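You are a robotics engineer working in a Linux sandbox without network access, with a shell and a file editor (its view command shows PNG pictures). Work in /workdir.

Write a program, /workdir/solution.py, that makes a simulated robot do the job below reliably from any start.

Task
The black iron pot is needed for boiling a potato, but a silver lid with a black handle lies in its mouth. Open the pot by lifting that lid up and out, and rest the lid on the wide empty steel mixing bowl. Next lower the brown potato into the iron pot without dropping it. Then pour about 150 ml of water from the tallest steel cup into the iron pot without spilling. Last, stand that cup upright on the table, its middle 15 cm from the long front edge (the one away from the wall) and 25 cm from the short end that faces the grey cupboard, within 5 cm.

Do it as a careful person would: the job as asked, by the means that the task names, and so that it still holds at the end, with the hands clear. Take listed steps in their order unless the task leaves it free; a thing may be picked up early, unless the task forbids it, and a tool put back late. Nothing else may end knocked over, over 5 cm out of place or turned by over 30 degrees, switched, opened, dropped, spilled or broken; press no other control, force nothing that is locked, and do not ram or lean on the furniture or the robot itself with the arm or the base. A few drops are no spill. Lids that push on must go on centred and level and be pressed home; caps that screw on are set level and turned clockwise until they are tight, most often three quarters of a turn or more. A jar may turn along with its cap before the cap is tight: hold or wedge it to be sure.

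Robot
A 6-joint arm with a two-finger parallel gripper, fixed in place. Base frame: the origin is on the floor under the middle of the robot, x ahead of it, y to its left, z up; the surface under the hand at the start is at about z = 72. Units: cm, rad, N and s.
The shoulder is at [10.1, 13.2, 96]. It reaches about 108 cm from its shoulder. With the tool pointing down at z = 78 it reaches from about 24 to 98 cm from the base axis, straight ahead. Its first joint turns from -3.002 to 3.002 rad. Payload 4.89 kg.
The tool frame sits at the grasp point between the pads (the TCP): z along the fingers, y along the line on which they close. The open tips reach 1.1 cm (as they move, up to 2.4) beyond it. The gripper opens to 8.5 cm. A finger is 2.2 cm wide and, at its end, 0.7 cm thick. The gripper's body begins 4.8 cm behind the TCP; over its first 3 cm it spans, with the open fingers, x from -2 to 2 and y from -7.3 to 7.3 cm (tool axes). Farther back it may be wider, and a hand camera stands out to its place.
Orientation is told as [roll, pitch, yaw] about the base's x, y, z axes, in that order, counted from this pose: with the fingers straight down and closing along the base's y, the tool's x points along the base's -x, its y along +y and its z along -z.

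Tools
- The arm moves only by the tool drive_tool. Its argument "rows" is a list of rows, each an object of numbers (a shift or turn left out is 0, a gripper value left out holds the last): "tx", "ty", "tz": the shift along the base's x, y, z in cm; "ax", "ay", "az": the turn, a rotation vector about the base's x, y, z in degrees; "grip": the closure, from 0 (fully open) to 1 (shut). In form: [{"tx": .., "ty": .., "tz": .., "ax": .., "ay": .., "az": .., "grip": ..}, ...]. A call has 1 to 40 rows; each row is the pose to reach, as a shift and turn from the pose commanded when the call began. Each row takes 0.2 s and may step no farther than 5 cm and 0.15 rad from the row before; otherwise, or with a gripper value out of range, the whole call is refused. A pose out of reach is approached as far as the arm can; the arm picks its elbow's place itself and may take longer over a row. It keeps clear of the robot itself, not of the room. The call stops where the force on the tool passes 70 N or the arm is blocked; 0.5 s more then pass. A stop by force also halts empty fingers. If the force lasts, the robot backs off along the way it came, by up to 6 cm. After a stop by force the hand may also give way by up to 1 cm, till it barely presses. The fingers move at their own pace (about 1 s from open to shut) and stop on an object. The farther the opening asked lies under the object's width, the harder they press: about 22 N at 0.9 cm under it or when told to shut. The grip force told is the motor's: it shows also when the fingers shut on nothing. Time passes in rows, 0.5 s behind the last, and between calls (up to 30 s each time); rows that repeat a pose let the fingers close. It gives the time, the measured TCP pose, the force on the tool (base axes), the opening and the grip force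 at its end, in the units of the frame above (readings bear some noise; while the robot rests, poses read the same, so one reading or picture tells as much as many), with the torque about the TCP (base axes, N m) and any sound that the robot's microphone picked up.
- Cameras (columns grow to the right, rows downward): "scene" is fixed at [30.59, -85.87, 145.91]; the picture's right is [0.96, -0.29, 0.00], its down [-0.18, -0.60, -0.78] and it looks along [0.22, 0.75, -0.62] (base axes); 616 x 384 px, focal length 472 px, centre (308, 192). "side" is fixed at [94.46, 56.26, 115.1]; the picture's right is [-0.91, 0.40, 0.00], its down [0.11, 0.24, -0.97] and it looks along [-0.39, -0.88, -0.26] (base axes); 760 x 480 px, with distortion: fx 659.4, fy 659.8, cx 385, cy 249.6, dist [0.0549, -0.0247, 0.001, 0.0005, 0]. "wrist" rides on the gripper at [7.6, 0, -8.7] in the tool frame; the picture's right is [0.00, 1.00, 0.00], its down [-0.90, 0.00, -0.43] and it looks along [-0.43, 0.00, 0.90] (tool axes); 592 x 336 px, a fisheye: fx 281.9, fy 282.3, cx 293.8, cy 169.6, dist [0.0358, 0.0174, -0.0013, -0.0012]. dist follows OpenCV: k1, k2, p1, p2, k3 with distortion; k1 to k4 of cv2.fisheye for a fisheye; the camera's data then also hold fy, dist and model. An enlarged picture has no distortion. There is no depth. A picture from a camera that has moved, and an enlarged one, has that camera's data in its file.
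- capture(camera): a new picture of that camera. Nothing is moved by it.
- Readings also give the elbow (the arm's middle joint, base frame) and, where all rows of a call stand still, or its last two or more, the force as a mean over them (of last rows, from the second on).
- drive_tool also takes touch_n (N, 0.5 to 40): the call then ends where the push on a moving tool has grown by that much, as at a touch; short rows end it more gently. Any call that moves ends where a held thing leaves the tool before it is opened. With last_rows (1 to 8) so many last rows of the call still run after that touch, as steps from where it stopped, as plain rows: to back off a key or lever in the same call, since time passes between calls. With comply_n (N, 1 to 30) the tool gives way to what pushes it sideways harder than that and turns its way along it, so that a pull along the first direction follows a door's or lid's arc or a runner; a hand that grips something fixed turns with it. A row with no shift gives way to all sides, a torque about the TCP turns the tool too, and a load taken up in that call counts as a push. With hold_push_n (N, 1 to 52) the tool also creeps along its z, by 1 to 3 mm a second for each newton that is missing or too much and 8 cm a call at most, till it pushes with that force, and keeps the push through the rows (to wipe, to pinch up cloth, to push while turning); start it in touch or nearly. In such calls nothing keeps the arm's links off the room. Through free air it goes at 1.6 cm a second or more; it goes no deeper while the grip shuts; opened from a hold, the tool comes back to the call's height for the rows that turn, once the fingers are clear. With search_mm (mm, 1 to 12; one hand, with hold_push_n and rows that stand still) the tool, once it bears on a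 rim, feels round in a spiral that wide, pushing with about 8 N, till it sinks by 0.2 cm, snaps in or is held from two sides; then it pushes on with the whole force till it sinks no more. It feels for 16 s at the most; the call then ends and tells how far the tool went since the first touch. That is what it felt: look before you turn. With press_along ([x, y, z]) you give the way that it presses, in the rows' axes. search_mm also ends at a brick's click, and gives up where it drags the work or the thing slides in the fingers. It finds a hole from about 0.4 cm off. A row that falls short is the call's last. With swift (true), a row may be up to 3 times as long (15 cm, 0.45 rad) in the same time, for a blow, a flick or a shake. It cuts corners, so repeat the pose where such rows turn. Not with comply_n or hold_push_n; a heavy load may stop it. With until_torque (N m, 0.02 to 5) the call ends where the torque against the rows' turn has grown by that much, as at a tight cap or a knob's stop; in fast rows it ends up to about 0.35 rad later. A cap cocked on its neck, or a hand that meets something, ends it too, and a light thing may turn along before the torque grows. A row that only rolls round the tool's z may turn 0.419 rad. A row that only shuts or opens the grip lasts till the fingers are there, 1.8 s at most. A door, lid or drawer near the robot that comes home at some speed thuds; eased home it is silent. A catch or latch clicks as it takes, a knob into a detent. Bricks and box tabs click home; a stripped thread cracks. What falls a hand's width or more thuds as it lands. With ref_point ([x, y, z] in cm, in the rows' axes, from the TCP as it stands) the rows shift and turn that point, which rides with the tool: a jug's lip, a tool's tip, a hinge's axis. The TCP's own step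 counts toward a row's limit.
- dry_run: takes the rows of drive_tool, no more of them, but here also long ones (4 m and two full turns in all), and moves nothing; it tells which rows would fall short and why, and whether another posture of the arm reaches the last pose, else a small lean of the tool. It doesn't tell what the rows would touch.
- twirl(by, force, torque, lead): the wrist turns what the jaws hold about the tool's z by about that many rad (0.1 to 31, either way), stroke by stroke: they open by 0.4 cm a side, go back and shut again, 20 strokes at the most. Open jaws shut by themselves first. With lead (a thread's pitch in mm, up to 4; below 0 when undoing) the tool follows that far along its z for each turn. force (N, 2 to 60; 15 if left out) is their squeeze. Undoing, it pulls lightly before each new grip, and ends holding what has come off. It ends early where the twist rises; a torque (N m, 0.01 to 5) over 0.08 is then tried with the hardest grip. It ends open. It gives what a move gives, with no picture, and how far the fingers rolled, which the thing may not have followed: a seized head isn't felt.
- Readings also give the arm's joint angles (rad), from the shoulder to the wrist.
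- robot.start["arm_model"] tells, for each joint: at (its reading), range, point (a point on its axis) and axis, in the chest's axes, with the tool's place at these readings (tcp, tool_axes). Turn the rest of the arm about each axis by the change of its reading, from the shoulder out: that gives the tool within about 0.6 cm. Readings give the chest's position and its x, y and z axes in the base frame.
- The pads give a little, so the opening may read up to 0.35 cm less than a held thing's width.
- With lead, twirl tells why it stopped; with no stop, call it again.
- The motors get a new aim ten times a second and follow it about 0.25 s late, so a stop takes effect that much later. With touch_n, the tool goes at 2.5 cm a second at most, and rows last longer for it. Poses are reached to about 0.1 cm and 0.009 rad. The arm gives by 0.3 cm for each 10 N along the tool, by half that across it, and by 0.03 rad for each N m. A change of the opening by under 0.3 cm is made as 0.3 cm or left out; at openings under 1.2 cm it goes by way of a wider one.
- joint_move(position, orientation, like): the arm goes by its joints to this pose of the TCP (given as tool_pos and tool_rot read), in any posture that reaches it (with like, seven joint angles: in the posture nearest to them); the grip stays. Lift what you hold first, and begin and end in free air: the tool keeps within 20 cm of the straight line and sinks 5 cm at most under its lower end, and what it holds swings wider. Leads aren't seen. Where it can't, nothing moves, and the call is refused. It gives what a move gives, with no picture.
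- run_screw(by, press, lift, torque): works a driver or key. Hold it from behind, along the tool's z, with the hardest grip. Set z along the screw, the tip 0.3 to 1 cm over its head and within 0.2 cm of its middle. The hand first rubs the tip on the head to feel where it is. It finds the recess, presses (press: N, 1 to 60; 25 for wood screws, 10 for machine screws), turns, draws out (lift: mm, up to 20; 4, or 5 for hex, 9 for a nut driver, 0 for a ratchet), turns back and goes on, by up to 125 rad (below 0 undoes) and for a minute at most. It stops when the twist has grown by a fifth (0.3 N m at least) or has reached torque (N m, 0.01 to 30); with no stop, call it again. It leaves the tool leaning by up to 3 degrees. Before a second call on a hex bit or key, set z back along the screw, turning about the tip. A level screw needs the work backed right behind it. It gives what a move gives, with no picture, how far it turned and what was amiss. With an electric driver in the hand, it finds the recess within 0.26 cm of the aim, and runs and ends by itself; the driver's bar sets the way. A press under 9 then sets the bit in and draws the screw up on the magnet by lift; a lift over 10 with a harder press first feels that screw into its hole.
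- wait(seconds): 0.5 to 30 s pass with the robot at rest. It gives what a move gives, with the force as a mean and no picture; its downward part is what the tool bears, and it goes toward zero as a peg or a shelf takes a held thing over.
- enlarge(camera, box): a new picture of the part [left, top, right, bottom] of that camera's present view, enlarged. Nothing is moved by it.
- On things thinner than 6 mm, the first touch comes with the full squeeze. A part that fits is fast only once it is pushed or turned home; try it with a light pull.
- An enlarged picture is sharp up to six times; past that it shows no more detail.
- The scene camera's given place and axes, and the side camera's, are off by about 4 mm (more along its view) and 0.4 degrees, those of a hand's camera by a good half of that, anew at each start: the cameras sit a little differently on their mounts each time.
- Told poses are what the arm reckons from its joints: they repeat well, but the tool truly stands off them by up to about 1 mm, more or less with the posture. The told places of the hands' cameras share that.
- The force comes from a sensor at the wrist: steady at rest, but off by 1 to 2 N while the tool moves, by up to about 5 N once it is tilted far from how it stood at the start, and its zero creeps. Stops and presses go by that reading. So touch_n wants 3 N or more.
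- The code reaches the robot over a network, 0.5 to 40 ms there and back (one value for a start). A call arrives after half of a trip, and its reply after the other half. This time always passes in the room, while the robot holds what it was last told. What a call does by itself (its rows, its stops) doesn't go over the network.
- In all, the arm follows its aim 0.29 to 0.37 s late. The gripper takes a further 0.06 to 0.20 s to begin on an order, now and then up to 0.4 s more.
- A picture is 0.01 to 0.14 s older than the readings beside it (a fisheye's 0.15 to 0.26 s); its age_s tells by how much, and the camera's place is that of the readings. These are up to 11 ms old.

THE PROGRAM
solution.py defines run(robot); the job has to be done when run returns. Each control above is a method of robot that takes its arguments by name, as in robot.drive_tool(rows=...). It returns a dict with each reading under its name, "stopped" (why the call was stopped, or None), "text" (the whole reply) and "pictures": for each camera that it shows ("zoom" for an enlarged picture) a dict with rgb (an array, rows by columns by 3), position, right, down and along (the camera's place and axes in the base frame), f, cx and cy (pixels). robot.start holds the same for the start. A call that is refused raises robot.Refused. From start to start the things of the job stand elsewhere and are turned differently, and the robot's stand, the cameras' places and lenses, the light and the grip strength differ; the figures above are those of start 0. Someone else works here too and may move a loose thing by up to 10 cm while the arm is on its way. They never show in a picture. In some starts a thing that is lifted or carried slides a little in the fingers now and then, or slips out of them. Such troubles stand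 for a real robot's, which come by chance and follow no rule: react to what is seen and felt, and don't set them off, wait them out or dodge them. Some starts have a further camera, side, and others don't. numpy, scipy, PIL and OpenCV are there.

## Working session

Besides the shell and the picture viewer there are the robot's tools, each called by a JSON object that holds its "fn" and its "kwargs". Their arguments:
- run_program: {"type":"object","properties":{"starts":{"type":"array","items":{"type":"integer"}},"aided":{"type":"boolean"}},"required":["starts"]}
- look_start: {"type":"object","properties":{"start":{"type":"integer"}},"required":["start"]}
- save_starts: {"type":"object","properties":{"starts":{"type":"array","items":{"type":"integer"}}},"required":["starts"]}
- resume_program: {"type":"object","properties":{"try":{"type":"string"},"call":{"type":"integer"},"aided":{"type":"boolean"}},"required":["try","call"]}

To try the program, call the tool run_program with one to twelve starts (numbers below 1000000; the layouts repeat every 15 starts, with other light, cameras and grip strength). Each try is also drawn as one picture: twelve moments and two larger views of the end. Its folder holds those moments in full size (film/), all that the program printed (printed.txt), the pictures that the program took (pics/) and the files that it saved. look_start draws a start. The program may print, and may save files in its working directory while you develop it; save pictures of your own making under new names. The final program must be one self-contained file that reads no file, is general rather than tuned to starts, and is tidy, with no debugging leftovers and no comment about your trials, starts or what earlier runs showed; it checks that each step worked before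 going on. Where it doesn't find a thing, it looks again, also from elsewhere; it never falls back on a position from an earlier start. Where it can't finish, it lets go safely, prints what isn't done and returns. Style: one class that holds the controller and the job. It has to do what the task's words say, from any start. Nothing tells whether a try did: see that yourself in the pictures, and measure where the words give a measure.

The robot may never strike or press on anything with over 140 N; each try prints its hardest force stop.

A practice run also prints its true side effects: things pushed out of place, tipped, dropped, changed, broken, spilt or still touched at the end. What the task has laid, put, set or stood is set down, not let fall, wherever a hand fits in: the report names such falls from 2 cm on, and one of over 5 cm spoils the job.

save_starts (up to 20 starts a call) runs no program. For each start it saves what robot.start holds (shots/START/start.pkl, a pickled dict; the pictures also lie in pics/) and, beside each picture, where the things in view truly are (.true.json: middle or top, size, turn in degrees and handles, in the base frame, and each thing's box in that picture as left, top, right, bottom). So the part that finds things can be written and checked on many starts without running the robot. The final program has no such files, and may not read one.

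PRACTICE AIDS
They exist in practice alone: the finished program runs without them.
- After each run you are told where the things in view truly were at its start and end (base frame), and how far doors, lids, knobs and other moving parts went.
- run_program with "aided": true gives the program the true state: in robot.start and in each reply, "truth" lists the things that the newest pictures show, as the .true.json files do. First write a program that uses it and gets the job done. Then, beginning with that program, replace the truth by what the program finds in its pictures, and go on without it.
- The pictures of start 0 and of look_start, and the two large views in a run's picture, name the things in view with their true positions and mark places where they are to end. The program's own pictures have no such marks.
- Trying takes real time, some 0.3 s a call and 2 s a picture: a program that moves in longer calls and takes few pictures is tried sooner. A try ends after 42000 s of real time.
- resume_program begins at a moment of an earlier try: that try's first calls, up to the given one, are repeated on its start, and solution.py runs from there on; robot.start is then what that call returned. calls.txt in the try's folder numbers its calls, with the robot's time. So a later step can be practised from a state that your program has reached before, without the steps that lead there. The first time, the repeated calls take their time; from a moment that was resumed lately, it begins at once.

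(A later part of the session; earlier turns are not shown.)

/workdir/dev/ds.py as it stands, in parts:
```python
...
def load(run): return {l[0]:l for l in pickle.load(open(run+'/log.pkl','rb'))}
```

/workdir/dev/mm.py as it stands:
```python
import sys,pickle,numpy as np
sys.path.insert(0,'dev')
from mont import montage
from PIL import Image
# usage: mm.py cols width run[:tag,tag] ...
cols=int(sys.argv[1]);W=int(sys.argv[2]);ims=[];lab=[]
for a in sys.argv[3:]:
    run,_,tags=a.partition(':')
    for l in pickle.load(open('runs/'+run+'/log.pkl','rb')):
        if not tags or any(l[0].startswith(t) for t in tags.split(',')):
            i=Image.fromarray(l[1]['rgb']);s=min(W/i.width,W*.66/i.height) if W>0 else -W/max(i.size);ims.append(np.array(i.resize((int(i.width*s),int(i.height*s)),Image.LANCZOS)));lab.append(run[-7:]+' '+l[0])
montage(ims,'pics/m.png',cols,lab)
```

```bash
cd /workdir; for f in t6 t7 t8 t9 t10 t11 t12; do echo "#### $f"; cat dev/$f.py; done; cat dev/aid.py; cat dev/mont.py
```

```text
#### t6
exec(open('dev/ds.py').read());exec(open('dev/p1.py').read())
import sys;sys.path.insert(0,'dev');from mont import montage
ims=[];lab=[]
for run in RUNS:
    L=load(run);E=Eye();v=E.make2(L['V1']);K=L['V4'][4]
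    tab=[t for t in L['scene0'][5] if t['name']=='cooking table'][0]['top']
    c=np.array(K['potato']['centre']);rgb=cv2.GaussianBlur(v['rgb'].astype(np.float32),(0,0),1)
    def col(P,h): 
        return E.sample(rgb,E.project(v,E.grid(P,h,P[2],.3))).reshape(-1,3)
    t=np.median(col([tab[0]-20,tab[1]-45,72],12),0);w=t/t.mean()
    f=lambda a:(lambda b:np.c_[np.log(b[:,0]/b[:,2]),np.log(b[:,0]/b[:,1]),b.mean(1)/t.mean()])((a+3)/w)
    p=f(col(c+[0,0,1],2));s=f(col([tab[0]-2.5,tab[1]-35.4,72],1.2))
    print(run[-10:],t.round(),'potato',np.percentile(p,[3,50,97],axis=0).T.ravel(),'stain',np.median(s,0))
    if len(ims)<10 and (np.hypot(c[0]-tab[0]+2.5,c[1]-tab[1]+35.4)<12 or len(ims)<6):
        for tg in ('V1','P1'):
            v=E.make2(L[tg]);ims.append(E.sample(v['rgb'],E.project(v,E.grid(c,14,74.6,.1))));lab.append(run[-10:]+tg)
montage(ims,'pics/m.png',5,lab)
#### t7
exec(open('dev/ds.py').read());exec(open('dev/p1.py').read())
import collections
st=collections.defaultdict(list)
for run in RUNS:
    L=load(run);E=Eye();K=L['V4'][4]
    tab=[t for t in L['scene0'][5] if t['name']=='cooking table'][0]['top']
    for t in ('V1','P0','P1','P2','P6'):
        v=E.make2(L[t]);rgb=cv2.GaussianBlur(v['rgb'].astype(np.float32),(0,0),1.);v['yellow']=rgb[...,0]-rgb[...,2]
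        k=L[t][4]['potato'];c=np.array(k['centre'][:2]);yaws=np.arange(0,180,12)
        P,N,T=oval()
        G,S=E.search(v,P,N,-1,c,30 if t in('V1','P0') else 14,74.7,yaws,'yellow',.25);s=S.max(0);d=np.linalg.norm(G[...,:2]-c,axis=-1)
        a=np.where(d<2.5,s,-1);b=np.where(d>2.5,s,-1);yw=yaws[S.reshape(len(S),-1)[:,a.argmax()].argmax()]
        st['potato',t].append((a.max(),b.max(),a.max()-b.max(),d.flat[a.argmax()],*(G.reshape(-1,3)[b.argmax(),:2]-tab[:2]),(yw-k['yaw']+90)%180-90))
    c=np.array(tab[:2])-[35.2,73.9]
    P=np.r_[[[0,y,0] for y in np.arange(1,45,.3)],[[x,0,0] for x in np.arange(1,30,.2)]];N=np.where(P[:,:1]==0,[-1,0,0],[0,-1,0])
    for t in ('V1','P0','V3'):
      for sg in (0,-1):
        v=E.make2(L[t]);yaws=np.arange(-3,3.1,1)
        G,S=E.search(v,P,N,sg,[23,-60],20,72,yaws,px=.3);s=S.max(0);d=np.linalg.norm(G[...,:2]-c,axis=-1)
        a=np.where(d<3,s,-1);b=np.where(d>3,s,-1);yw=yaws[S.reshape(len(S),-1)[:,a.argmax()].argmax()]
        st['table',t,sg].append((a.max(),b.max(),a.max()-b.max(),d.flat[a.argmax()],*(G.reshape(-1,3)[b.argmax(),:2]-c),yw))
for k,a in st.items():
    a=np.array(a);print(k,'true min/med',a[:,0].min().round(2),np.median(a[:,0]).round(2),'false med/max',np.median(a[:,1]).round(2),a[:,1].max().round(2),'margin',a[:,2].min().round(2),'err max',a[:,3].max().round(2),'worst false at',a[a[:,1].argmax(),4:6],'yaw',abs(a[:,6]).max())
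#### t8
exec(open('dev/ds.py').read());exec(open('dev/p1.py').read())
RUNS=sorted(glob.glob('runs/010_*'))
import sys;sys.path.insert(0,'dev');from mont import montage
L=load(RUNS[0]);print(list(L))
for run in RUNS:
    L=load(run)
    o=[]
    for t in ('V2','L1'):
        a,b=[L[k][1]['rgb'][20:200,150:450].astype(np.float32).mean(2) for k in (t,t+'early')]
        o.append((np.round(cv2.phaseCorrelate(a,b)[0],2),np.subtract(L[t][1]['position'],L[t+'early'][1]['position'])))
    print(run,o,L['V2'][1]['age_s'])
L=load(RUNS[0]);print({k:v for k,v in L['K1z'][1].items() if k!='rgb'},L['K1z'][1]['rgb'].shape)
montage([(255*(L[t][1]['rgb']/255.)**.7).astype(np.uint8) for t in ('K1z','K3z','C2z','C4z')],'pics/m.png',4)
#### t9
exec(open('dev/ds.py').read());exec(open('dev/p1.py').read())
np.set_printoptions(precision=3)
RUNS=sorted(glob.glob('runs/010_*'))
use=[(t,'bowl') for t in 'K0z K1z K2z K3z K1 K3 V1 V3 L0 L1'.split()]+[(t,'cup') for t in 'V3 C1z C2z C1 C2 C3'.split()]
g=np.array([7.26,78.05,6.86,77.8,4.28,83.01,3.857,82.81]);E=Eye();D=[]
for run in RUNS:
    L=load(run);K={k:np.array(L['V4'][4][k]['centre'][:2]) for k in ('bowl','cup')}
    D.append(({t:E.make3(L[t]) for t,_ in use if t in L},K))
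X=np.zeros((len(D),10))
def ring(g,x,K,o,k):
    i=(0 if o=='bowl' else 4)+2*k;return circle([*(K[o]+(x[6:8] if o=='bowl' else x[8:10])),g[i+1]],g[i],72)
SIG=np.r_[[.3]*3,[.005]*3,[.04]*4]
for reach in (.9,.6,.4,.25,.15,.12,.12):
    O=[]
    for (V,K),x in zip(D,X):
        obs=[]
        for t,o in use:
            if t not in V: continue
            for k in (0,1):
                if o=='cup' and k==0 and reach>.3: continue
                P,N,T=ring(g,x,K,o,k);sg=1 if k else (-1 if o=='bowl' else 0)
                uv,n,s,ok=E.edges(V[t],P,N,T,np.full(len(P),sg),reach,x[:6]);obs.append((t,o,k,uv,n,s,ok))
        O.append(obs)
    def res1(g,x,i,sel=None):
        V,K=D[i];return np.concatenate([(((E.project(V[t],ring(g,x,K,o,k)[0],x[:6])-uv)*n).sum(1)/s)[ok] for t,o,k,uv,n,s,ok in O[i]])
    for it in range(3):
        H=np.zeros((8+X.size,)*2);b=np.zeros(8+X.size)
        for i,x in enumerate(X):
            r=res1(g,x,i);p=np.r_[g,x];J=np.array([(res1(*np.split(p+1e-4*e,[8]),i)-r)/1e-4 for e in np.eye(18)]).T
            w=1/(1+(r/max(.03,reach/6))**2)/.03**2/20;idx=np.r_[0:8,8+10*i:18+10*i]
            H[np.ix_(idx,idx)]+=J.T@(J*w[:,None]);b[idx]+=J.T@(r*w)
        pr=np.r_[np.full(8,1e-3 if reach<.3 else 1e6),np.tile(1/SIG**2,len(X))];d=np.linalg.solve(H+np.diag(pr),-b-pr*np.r_[np.zeros(8),X.ravel()])
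        g=g+d[:8];X=X+d[8:].reshape(X.shape)
    print(reach,g)
for i,x in enumerate(X):
    print(RUNS[i][-8:],x[:3],np.degrees(x[3:6]),x[6:],np.median(abs(res1(g,x,i))).round(3))
out={}
for i,x in enumerate(X):
    V,K=D[i]
    for t0,o0 in use:
        ob=[a for a in O[i] if a[0]==t0 and a[1]==o0]
        if not ob: continue
        f=lambda d:np.concatenate([(((E.project(V[t],ring(g,x,K,o,k)[0]+d,x[:6])-uv)*n).sum(1)/s)[ok] for t,o,k,uv,n,s,ok in ob])
        out.setdefault(t0+o0,[]).append(least_squares(f,np.zeros(3),loss="cauchy",f_scale=.03).x)
for k,a in out.items(): print(k,np.mean(a,0),np.std(a,0))
pickle.dump({r:x[:6] for r,x in zip(RUNS,X)},open('dev/mounts.pkl','wb'))
#### t10
exec(open('dev/ds.py').read());exec(open('dev/p1.py').read())
import sys;sys.path.insert(0,'dev');from mont import montage
M=pickle.load(open('dev/mounts.pkl','rb'));run='runs/010_start2';L=load(run);E=Eye();E.mount=M[run]
ims=[]
for t in ('V4','L0','L2','L3','L6','L9'):
    v=E.make3(L[t]);k=L[t][4]['lid'];R=turn('z',k['yaw'])@turn('y',-k['tilt']);c=np.array(k['centre'])-R@[5.35,0,2.2]
    im=cv2.resize((255*(v['rgb']/255.)**.6).astype(np.uint8),None,fx=2.2,fy=2.2,interpolation=cv2.INTER_CUBIC)
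    P=[circle([0,0,0.1],8.8,60)[0]]+[[[a,b,2.0] for a in np.arange(8.5,19.6,1) for b in (-1.3,1.3)]]
    for u in E.project(v,np.concatenate(P)@R.T+c): cv2.circle(im,tuple(((u+.5)*2.2-.5).round().astype(int)),2,(255,0,0),-1)
    if t in('V4','L0','L2'):
        for u in E.project(v,circle([*L[t][4]['pot']['centre'][:2],80.7],10.9,60)[0]): cv2.circle(im,tuple(((u+.5)*2.2-.5).round().astype(int)),2,(0,255,0),-1)
    ims.append(im[:,300:1000] if t!='L0' else im[:,300:1000])
montage(ims,'pics/m.png',3)
#### t11
exec(open('dev/ds.py').read());exec(open('dev/p1.py').read())
np.set_printoptions(precision=3)
M=pickle.load(open('dev/mounts.pkl','rb'));E=Eye()
def line(p,q,n,nrm):
    P=np.linspace(p,q,n);N=np.tile(nrm,(n,1)).astype(float);return P,N,np.c_[-N[:,1],N[:,0],0*N[:,0]]
def lid(g):
    r1,n1,r2,n2,r3,n3,w,nh,a0,a1=g
    parts=[(circle([0,0,n1],r1,72),0),(circle([0,0,n2],r2,48),0),(circle([0,0,n3],r3,48),0),(line([9.5,w,nh],[19,w,nh],20,[0,1,0]),0),(line([9.5,-w,nh],[19,-w,nh],20,[0,-1,0]),0),(line([a0,-.9,nh+.3],[a0,.9,nh+.3],5,[-1,0,0]),1),(line([a1,-.9,nh],[a1,.9,nh],5,[1,0,0]),0)]
    return [np.concatenate([p[0][i] for p in parts]) for i in range(3)]+[np.concatenate([[p[1]]*len(p[0][0]) for p in parts]),np.concatenate([[i]*len(p[0][0]) for i,p in enumerate(parts)])]
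g=np.array([8.85,.45,7.35,.9,7.1,1.85,1.3,1.7,8.5,19.5]);D=[]
for run,m in M.items():
    L=load(run)
    for tags in (('V2','V4','L0','L1','L2','L3'),('L9','P0','C0')):
        tags=[t for t in tags if t in L];k=L[tags[0]][4]['lid'];R=turn('z',k['yaw'])@turn('y',-k['tilt']);c=np.array(k['centre'])-R@[5.35,0,2.2]
        D.append(([E.make3(L[t]) for t in tags],m,c,R))
X=np.zeros((len(D),6));SIG=np.r_[[.05]*3,[.008]*3]
def world(g,x,c,R):
    P,N,T,sg,part=lid(g);R=Rotation.from_rotvec(x[3:]).as_matrix()@R;return P@R.T+c+x[:3],N@R.T,T@R.T,sg,part,P,R
for reach in (.4,.3,.25,.2,.15,.15):
    O=[]
    for (V,m,c,R),x in zip(D,X):
        obs=[];W,N,T,sg,part,P,R2=world(g,x,c,R)
        for v in V:
            uv,n,s,ok=E.edges(v,W,N,T,sg,reach,m);e=(v['position']-c)@R2;q=P+(e-P)*((g[5]+.05-P[:,2])/(e[2]-P[:,2]))[:,None]
            ok&=~((part<2)&(np.hypot(q[:,0],q[:,1])<g[4]+.2))&~((part<3)&(P[:,0]>0)&(abs(P[:,1])<1.8)&(part==0))
            if True: ok&=~((part==2)&((P[:,:2]@e[:2])<0)&(e[2]<1.0*np.hypot(*e[:2])))
            obs.append((uv,n,s,ok))
        O.append(obs)
    def res1(g,x,i):
        V,m,c,R=D[i];W=world(g,x,c,R)[0];return np.concatenate([(((E.project(v,W,m)-uv)*n).sum(1)/s)[ok] for v,(uv,n,s,ok) in zip(V,O[i])])
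    G=len(g)
    for it in range(3):
        H=np.zeros((G+X.size,)*2);b=np.zeros(G+X.size)
        for i,x in enumerate(X):
            r=res1(g,x,i);p=np.r_[g,x];J=np.array([(res1(*np.split(p+1e-4*e,[G]),i)-r)/1e-4 for e in np.eye(G+6)]).T
            w=1/(1+(r/.05)**2)/.05**2/20;idx=np.r_[0:G,G+6*i:G+6+6*i]
            H[np.ix_(idx,idx)]+=J.T@(J*w[:,None]);b[idx]+=J.T@(r*w)
        pr=np.r_[np.full(G,1e-3),np.tile(1/SIG**2,len(X))];d=np.linalg.solve(H+np.diag(pr),-b-pr*np.r_[np.zeros(G),X.ravel()])
        g=g+d[:G];X=X+d[G:].reshape(X.shape)
    print(reach,g)
print(X[::2].mean(0),X[1::2].mean(0),X.std(0))
part=lid(g)[4];pp=np.concatenate([part[o[3]] for ob in O for o in ob]);rr=np.concatenate([res1(g,x,i) for i,x in enumerate(X)])
print([(k,(pp==k).sum(),np.median(abs(rr[pp==k])).round(3)) for k in range(7)])
# pot rim, water circle, table corner
obs=[];pg=np.array([10.95,80.6])
for reach in (.5,.3,.2):
    obs=[]
    for run,m in M.items():
        L=load(run)
        for t in ('V4','L0','L2','P5','P6'):
            v=E.make3(L[t]);c=L[t][4]['pot']['centre'][:2];P,N,T=circle([*c,pg[1]],pg[0]);obs.append((v,m,c,*E.edges(v,P,N,T,np.ones(len(P)),reach,m)))
    s=least_squares(lambda g:np.concatenate([(((E.project(v,circle([*c,g[1]],g[0])[0],m)-uv)*n).sum(1)/s)[ok] for v,m,c,uv,n,s,ok in obs]),pg,loss='cauchy',f_scale=.04);pg=s.x
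print('pot',pg,np.median(abs(s.fun)))
for run,m in M.items():
    L=load(run)
    if 'C1z' not in L: continue
    c=np.array(L['C1'][4]['cup']['centre'][:2]);V=[E.make3(L[t]) for t in ('C1z','C2z','C3')]
    zs=np.arange(76.5,80,.05);sc=[-np.median(np.diff(E.sample(V[0]['grey'],E.project(V[0],np.array([circle([*c,z],r)[0] for r in (3.86-.055*(82.83-z)+d for d in (-.08,.08))]),m)),axis=0)) for z in zs]
    z=zs[np.argmax(sc)];w=np.array([3.86-.055*(82.83-z),z,0,0])
    for reach in (.3,.2,.12):
        P,N,T=circle([*(c+w[2:]),w[1]],w[0]);ob=[E.edges(v,P,N,T,-np.ones(len(P)),reach,m) for v in V]
        for o in ob[1:]: o[3][N@[.93,-.37,0]<0]=False
        s=least_squares(lambda g:np.concatenate([(((E.project(v,circle([*(c+g[2:]),g[1]],g[0])[0],m)-uv)*n).sum(1)/s)[ok] for v,(uv,n,s,ok) in zip(V,ob)]),w,loss='cauchy',f_scale=.03);w=s.x
    print('water',w,np.median(abs(s.fun)).round(3),'slope',((3.861-w[0])/(82.833-w[1])).round(4))
#### t12
exec(open('dev/base.py').read())
np.set_printoptions(precision=2,suppress=True,linewidth=160)
A=Arm(pickle.load(open('shots/0/start.pkl','rb')))
def test(p0,R0,s0,p1,R1,s1):
    p0,p1=np.array(p0,float),np.array(p1,float);q0=A.ik(p0,R0,s0);q1=A.ik(p1,R1,s1);F=[A.fk(q0+(q1-q0)*t) for t in np.linspace(0,1,30)];P=np.array([f[0] for f in F])
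    d=p1-p0;t=np.clip((P-p0)@d/(d@d+1e-9),0,1);print(q0,q1,'dev',np.linalg.norm(P-p0-t[:,None]*d,axis=1).max().round(1),'sink',(min(p0[2],p1[2])-P[:,2].min()).round(1))
test([50,-25,108],hand(-20,20),[-.6,.1,1.6,1.7,1.57,0],[70,-22,104],side(-22,25),[-.6,.5,1.6,0,-1.57,0])
for h0,h1,e in ((55,15,10),(60,10,15),(50,20,10),(60,0,25),(70,-10,25)):
    test([62,-8,104],side(h0,e),[-.9,.5,1.6,1,.7,.3],[66,-12,104],side(h1,e),[-.8,.5,1.6,0,-.7,0])
class Aid(Base):
    def truth(s, name, cam='scene', tag=None):
        r = s.robot.capture(camera=cam)
        if tag: s.log.append((tag, r['pictures'][cam], s.p.copy(), s.R.copy()))
        s.tr = r['truth']
        T = r['truth']['things'] if isinstance(r['truth'], dict) else r['truth']
        s.T = {t['name']: t for t in T}
        t = s.T.get(name); print('   truth', {k: v for k, v in (t or {}).items() if k != 'box'})
        return t
    def weigh(s, tag, sec=1.0):
        r = s.take(s.robot.wait(seconds=sec))
        print('   weigh', tag, r['time_s'], r['mean force'], r['torque'], 'op', r['opening'], r['finger_force'])
        return np.array(r['mean force'])
    def zoom_at(s, cam, P, half, tag, pic=None):
        pic = pic or s.robot.start['pictures'][cam]
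        u = project(pic, P); h, w = pic['rgb'].shape[:2]
        return s.zoom(cam, [max(0,u[0]-half), max(0,u[1]-half*.7), min(w,u[0]+half), min(h,u[1]+half*.7)], tag)
def frame(z, x):
    z = np.array(z, float); z /= np.linalg.norm(z); x = np.array(x, float); x -= z * (x @ z); x /= np.linalg.norm(x)
    return np.c_[x, np.cross(z, x), z]
import sys,pickle,numpy as np
from PIL import Image, ImageDraw
def montage(ims,out,cols=3,labels=None,scale=1.0):
    if scale!=1: ims=[np.array(Image.fromarray(i).resize((int(i.shape[1]*scale),int(i.shape[0]*scale)),Image.LANCZOS)) for i in ims]
    h=max(i.shape[0] for i in ims);w=max(i.shape[1] for i in ims)
    cols=min(cols,len(ims))
    M=Image.new('RGB',(w*cols,h*((len(ims)+cols-1)//cols)));D=ImageDraw.Draw(M)
    for k,i in enumerate(ims):
        M.paste(Image.fromarray(i),(k%cols*w,k//cols*h))
        if labels: D.text((k%cols*w+3,k//cols*h+3),str(labels[k]),fill=(255,255,0))
    M.save(out)
if __name__=='__main__':
    L=pickle.load(open(sys.argv[1]+'/log.pkl','rb'))
    if len(sys.argv)>3: L=[l for l in L if any(l[0].startswith(t) for t in sys.argv[3:])]
    montage([l[1]['rgb'] for l in L],'pics/m.png',int(sys.argv[2]),[l[0] for l in L])
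```

View /workdir/start0/pics/000_scene.png

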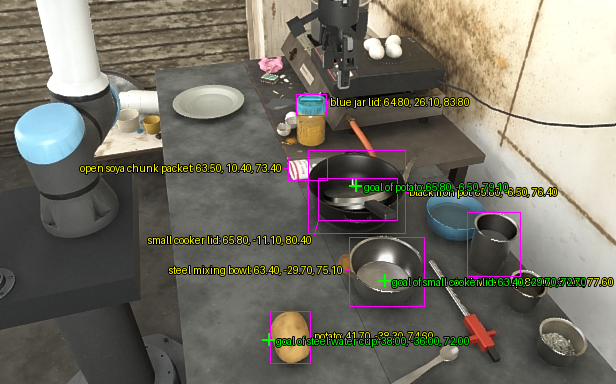

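```bash
cd /workdir; python3 dev/mm.py 4 400 010_start0:V1,V2,V3,V4,K0,K1,L0,L1,L2,L3,L4,L5,L6,L7,L8,L9,P0,P1,P2,P4,P5,P6; python3 -c "
import pickle
L=pickle.load(open('runs/010_start0/log.pkl','rb'))
print([l[0] for l in L])
for t in L[0][5]: print({k:v for k,v in t.items() if k in ('name','centre','top','size','yaw')})
"
```

```text
['scene0', 'V1', 'V2early', 'V2', 'V3', 'V4', 'K0', 'K0z', 'K1', 'K1z', 'K2', 'K2z', 'K3', 'K3z', 'L0', 'L1early', 'L1', 'L2', 'L3', 'L4', 'L5', 'L6', 'L7', 'L8', 'L9', 'P0', 'P1', 'P2', 'P3', 'P4', 'P5', 'P6', 'C0', 'C1', 'C1z', 'C2', 'C2z', 'C3', 'C4', 'C4z', 'C5', 'C6', 'C7', 'C8', 'scene3']
{'name': 'small cooker lid', 'centre': [65.8, -11.1, 80.4], 'size': [28.3, 17.6, 4.4], 'yaw': -90.0}
{'name': 'steel mixing bowl', 'centre': [63.4, -29.7, 75.1], 'size': [14.6, 14.6, 6.2], 'yaw': -2.0}
{'name': 'potato', 'centre': [41.7, -38.3, 74.6], 'size': [9.1, 6.6, 5.3], 'yaw': 91.0}
{'name': 'black iron pot', 'centre': [65.8, -6.5, 76.4], 'size': [26.4, 21.8, 8.8], 'yaw': -90.0}
{'name': 'steel water cup', 'centre': [86.0, -31.0, 77.6], 'size': [8.6, 8.6, 11.2], 'yaw': -90.0}
{'name': 'cooking table', 'top': [58.5, 13.4, 72.0], 'size': [147.8, 70.4], 'yaw': -90.0}
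{'name': 'soya chunk', 'centre': [61.3, 9.1, 72.9], 'size': [2.0, 2.1, 1.7], 'yaw': -148.0}
{'name': 'open soya chunk packet', 'centre': [63.5, 10.4, 73.4]}
{'name': 'soya chunk', 'centre': [63.9, 9.6, 72.8], 'size': [2.0, 2.1, 1.7], 'yaw': 108.0}
{'name': 'soya chunk', 'centre': [59.7, 9.9, 72.7], 'size': [2.0, 2.1, 1.7], 'yaw': -88.0}
{'name': 'soya chunk', 'centre': [65.7, 9.8, 72.9], 'size': [2.0, 2.1, 1.7], 'yaw': 11.0}
{'name': 'soya chunk', 'centre': [61.9, 11.8, 72.8], 'size': [2.0, 2.1, 1.7], 'yaw': -171.0}
{'name': 'soya chunk', 'centre': [63.9, 11.7, 72.7], 'size': [2.0, 2.1, 1.7], 'yaw': 52.0}
{'name': 'blue jar lid', 'centre': [64.8, 26.1, 83.8], 'size': [8.1, 8.1, 2.8], 'yaw': -90.0}
{'name': 'soya chunk', 'centre': [68.8, 10.5, 73.0], 'size': [2.0, 2.1, 1.7], 'yaw': -77.0}
{'name': 'soya chunk', 'centre': [67.1, 11.5, 72.8], 'size': [2.0, 2.1, 1.7], 'yaw': -47.0}
```

View /workdir/pics/m.png

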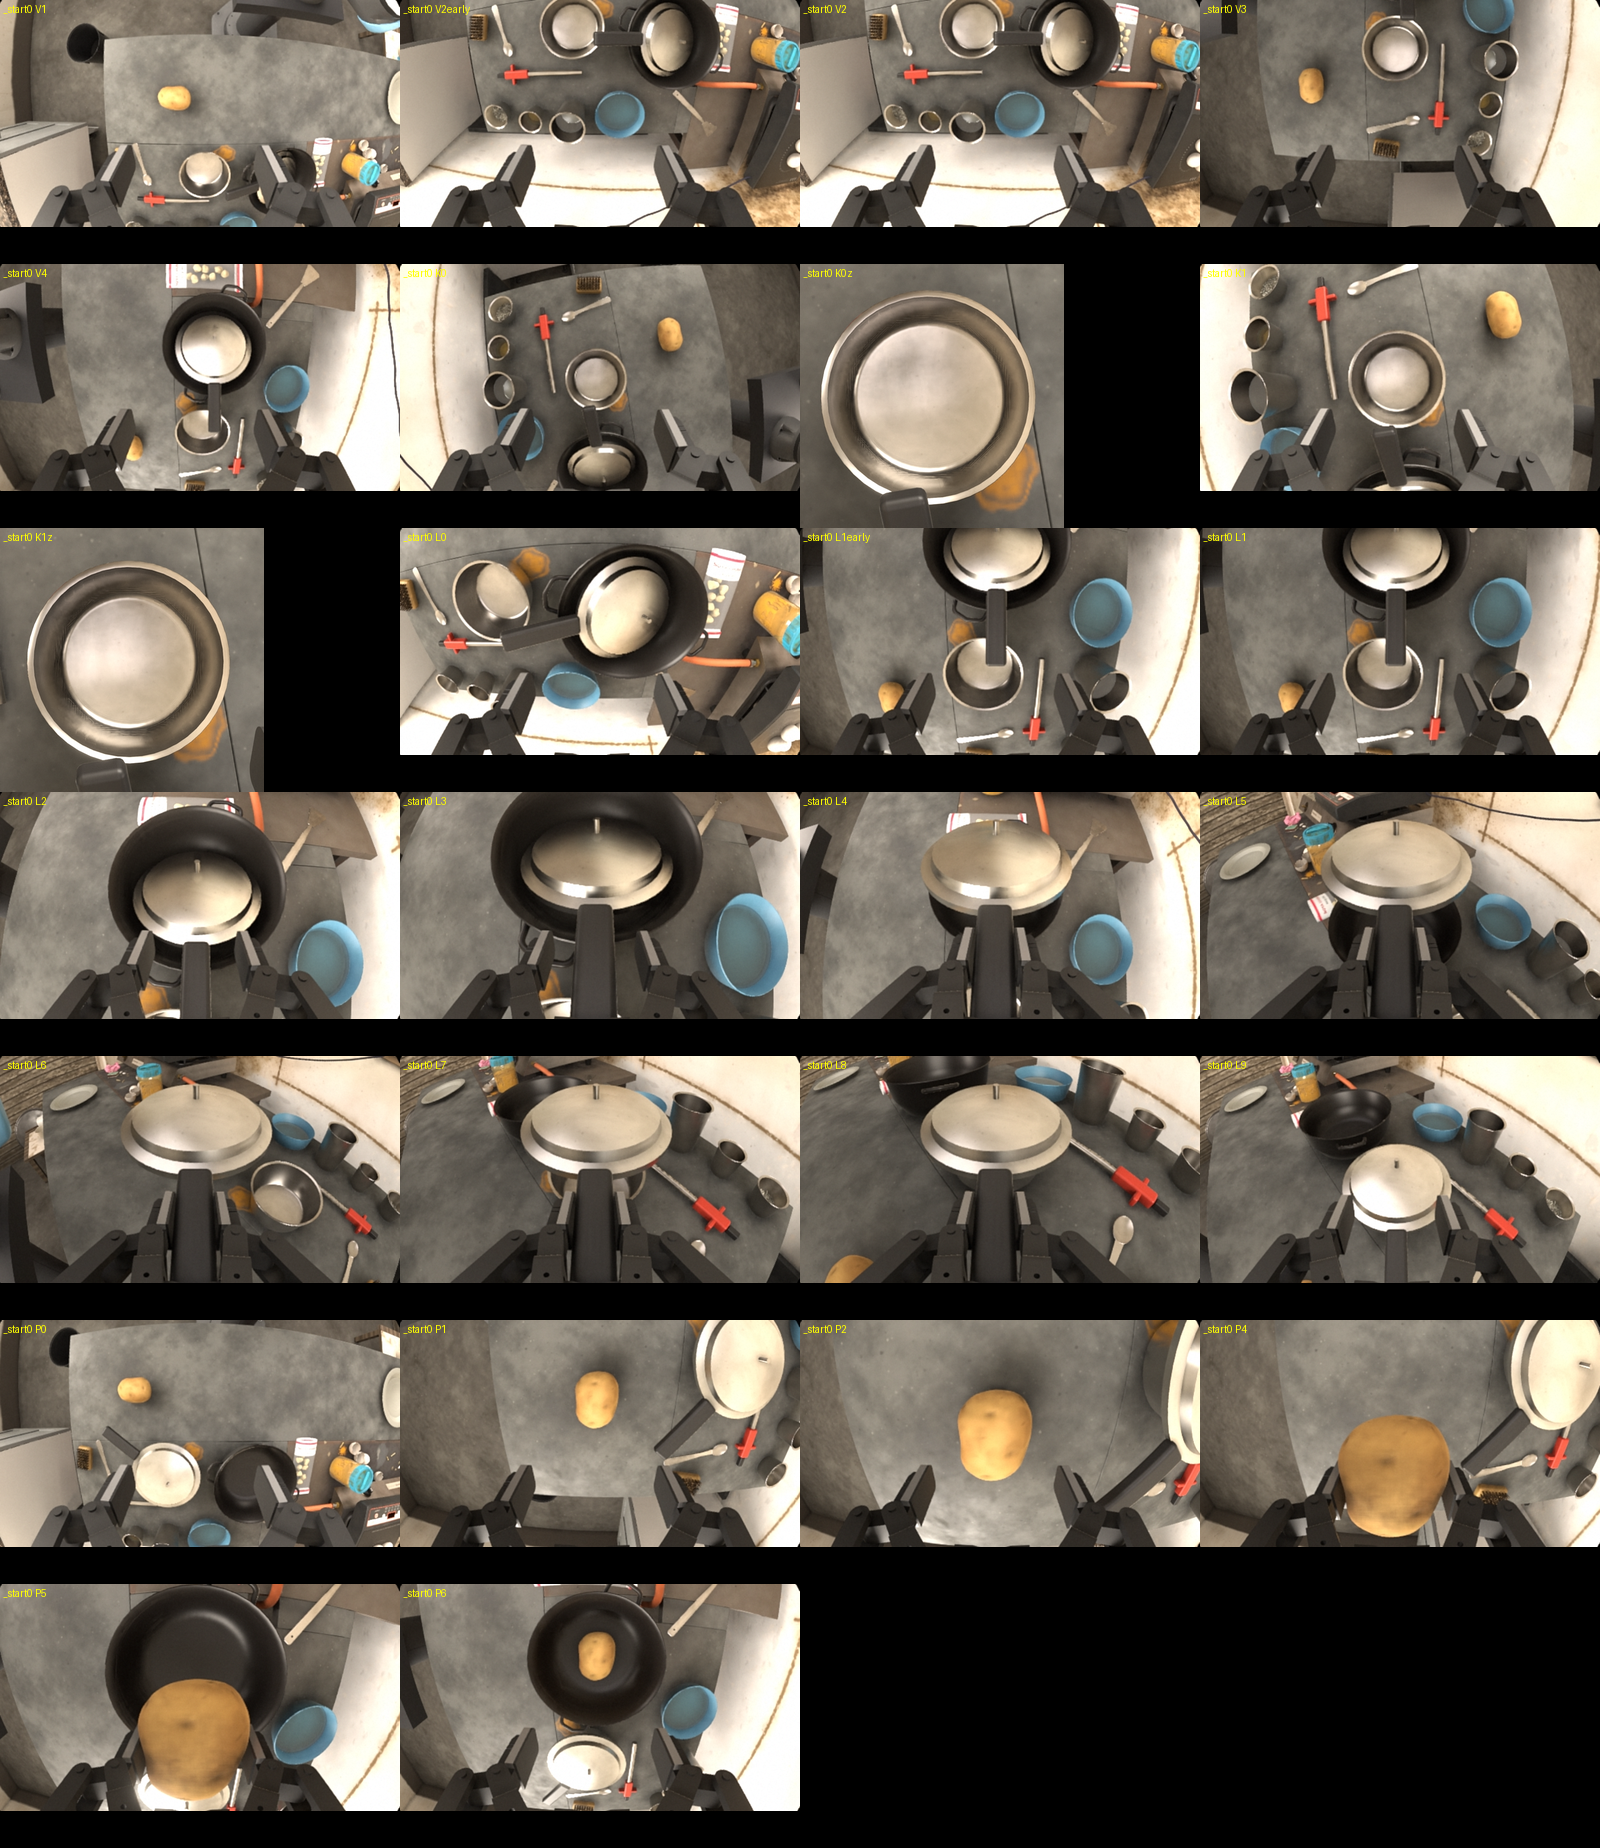

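```bash
cd /workdir; python3 -c "
import pickle,glob,numpy as np
L=pickle.load(open('runs/010_start0/log.pkl','rb'))
seen={}
for l in L:
    if len(l)>5:
        for t in l[5]:
            if t['name'] not in seen and 'soya' not in t['name']: seen[t['name']]=t
for t in seen.values(): print({k:v for k,v in t.items() if k in ('name','centre','top','size','yaw')})
for s in range(15):
    f=glob.glob(f'runs/00[78]_start{s}/log.pkl')[0]
    L={l[0]:l for l in pickle.load(open(f,'rb'))}
    K=L['V4'][4]; tab=[t for t in L['scene0'][5] if t['name']=='cooking table'][0]['top']
    print(s,tab[:2],{k:(v['centre'][:2]) for k,v in K.items() if k!='lid'},K['potato']['yaw'],L['scene0'][2])
"; cat runs/010_start0/calls.txt | head -20; ls runs/010_start0
```

```text
{'name': 'small cooker lid', 'centre': [65.8, -11.1, 80.4], 'size': [28.3, 17.6, 4.4], 'yaw': -90.0}
{'name': 'steel mixing bowl', 'centre': [63.4, -29.7, 75.1], 'size': [14.6, 14.6, 6.2], 'yaw': -2.0}
{'name': 'potato', 'centre': [41.7, -38.3, 74.6], 'size': [9.1, 6.6, 5.3], 'yaw': 91.0}
{'name': 'black iron pot', 'centre': [65.8, -6.5, 76.4], 'size': [26.4, 21.8, 8.8], 'yaw': -90.0}
{'name': 'steel water cup', 'centre': [86.0, -31.0, 77.6], 'size': [8.6, 8.6, 11.2], 'yaw': -90.0}
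{'name': 'cooking table', 'top': [58.5, 13.4, 72.0], 'size': [147.8, 70.4], 'yaw': -90.0}
{'name': 'blue jar lid', 'centre': [64.8, 26.1, 83.8], 'size': [8.1, 8.1, 2.8], 'yaw': -90.0}
{'name': 'bowl of soapy water', 'centre': [86.0, -18.0, 74.3], 'size': [13.2, 13.2, 4.6], 'yaw': -90.0}
{'name': 'gas lighter', 'centre': [75.0, -38.7, 72.9], 'size': [21.5, 5.6, 1.8], 'yaw': -90.0}
{'name': 'small oil cup', 'centre': [87.0, -42.0, 75.1], 'size': [6.6, 6.6, 6.2], 'yaw': -90.0}
{'name': 'cooktop cord', 'centre': [106.8, -4.9, 92.2]}
{'name': 'steel teaspoon', 'centre': [62.8, -49.4, 72.2], 'size': [14.7, 2.8, 0.7], 'yaw': -165.0}
{'name': 'scrubbing brush', 'centre': [61.0, -56.0, 73.7], 'size': [7.0, 4.5, 3.4], 'yaw': -10.0}
{'name': 'lighter plunger', 'centre': [75.0, -50.8, 72.9]}
{'name': 'steel rice cup', 'centre': [86.0, -53.0, 74.6], 'size': [7.6, 7.6, 5.2], 'yaw': -90.0}
{'name': 'gas hose', 'centre': [75.2, 5.4, 65.1]}
{'name': 'steel turner', 'centre': [87.1, 6.3, 72.1], 'size': [22.0, 4.7, 0.3], 'yaw': 51.0}
{'name': 'cooktop plug', 'centre': [111.7, -31.0, 106.8], 'size': [3.6, 5.4, 4.3], 'yaw': -90.0}
{'name': 'socket switch', 'centre': [111.7, -42.0, 107.5]}
{'name': 'turmeric jar', 'centre': [64.8, 26.1, 78.1], 'size': [8.5, 8.5, 12.2], 'yaw': -90.0}
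0 [58.5, 13.4] {'bowl': [63.4, -29.7], 'potato': [41.7, -38.3], 'pot': [65.8, -6.5], 'cup': [86.0, -31.0]} 91.0 [ 60.82  -3.19 106.25]
1 [58.5, 13.4] {'bowl': [58.5, -33.1], 'potato': [40.7, -13.4], 'pot': [65.8, -6.5], 'cup': [86.0, -31.0]} -167.0 [ 58.18   6.92 108.54]
2 [58.5, 8.4] {'bowl': [59.0, -40.2], 'potato': [42.8, -35.1], 'pot': [65.8, -11.5], 'cup': [86.0, -36.0]} -58.0 [ 40.46 -42.82 112.69]
3 [58.5, 13.4] {'bowl': [54.9, -34.1], 'potato': [35.4, -2.0], 'pot': [65.8, -6.5], 'cup': [86.0, -31.0]} -41.0 [ 33.02 -49.13 111.66]
4 [58.5, 13.4] {'bowl': [57.3, -31.7], 'potato': [26.4, -26.8], 'pot': [65.8, -6.5], 'cup': [86.0, -31.0]} 77.0 [ 50.09 -22.6  104.89]
5 [58.5, 13.4] {'bowl': [51.1, -35.8], 'potato': [28.3, -30.3], 'pot': [65.8, -6.5], 'cup': [86.0, -31.0]} -139.0 [ 47.22 -10.44 104.29]
6 [53.5, 18.4] {'bowl': [49.7, -30.4], 'potato': [28.1, -28.0], 'pot': [60.8, -1.5], 'cup': [81.0, -26.0]} -49.0 [ 50.28 -28.62 113.92]
7 [58.5, 18.4] {'bowl': [60.2, -28.6], 'potato': [40.8, -4.9], 'pot': [65.8, -1.5], 'cup': [86.0, -26.0]} 172.0 [ 45.31 -41.24 112.07]
8 [63.5, 18.4] {'bowl': [60.7, -24.0], 'potato': [36.2, 3.8], 'pot': [70.8, -1.5], 'cup': [89.2, -27.3]} 63.0 [ 62.2  -12.28 111.66]
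9 [58.5, 13.4] {'bowl': [60.5, -33.9], 'potato': [43.1, -11.6], 'pot': [65.8, -6.5], 'cup': [86.0, -31.0]} -87.0 [ 40.07 -50.15 103.96]
10 [63.5, 13.4] {'bowl': [68.0, -37.0], 'potato': [54.1, -23.2], 'pot': [70.8, -6.5], 'cup': [94.2, -31.8]} -96.0 [ 51.76 -22.81 113.46]
11 [58.5, 18.4] {'bowl': [61.4, -28.4], 'potato': [29.8, -21.2], 'pot': [65.8, -1.5], 'cup': [86.0, -26.0]} 150.0 [ 48.    23.14 104.74]
12 [58.5, 18.4] {'bowl': [56.4, -31.5], 'potato': [31.7, -11.7], 'pot': [65.8, -1.5], 'cup': [86.0, -26.0]} -150.0 [ 57.52   0.65 111.88]
13 [58.5, 13.4] {'bowl': [59.2, -34.0], 'potato': [31.6, -32.4], 'pot': [65.8, -6.5], 'cup': [86.0, -31.0]} -71.0 [ 52.7   19.01 109.67]
14 [58.5, 18.4] {'bowl': [58.8, -30.6], 'potato': [45.5, 4.5], 'pot': [65.8, -1.5], 'cup': [86.0, -26.0]} -169.0 [ 58.22  13.4  109.81]
1 1.1 s wait
2 1.1 s capture
3 2.1 s drive_tool
4 4.7 s drive_tool
5 5.7 s wait
6 5.8 s capture
7 8.2 s drive_tool
8 8.2 s capture
9 9.2 s wait
10 9.2 s capture
11 12.7 s drive_tool
12 13.7 s wait
13 13.7 s capture
14 15.9 s drive_tool
15 16.9 s wait
16 16.9 s capture
17 22.6 s drive_tool
18 23.6 s wait
19 23.6 s capture
20 23.6 s enlarge
calls.txt
film
film.png
log.pkl
pics
printed.txt
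solution.py
```

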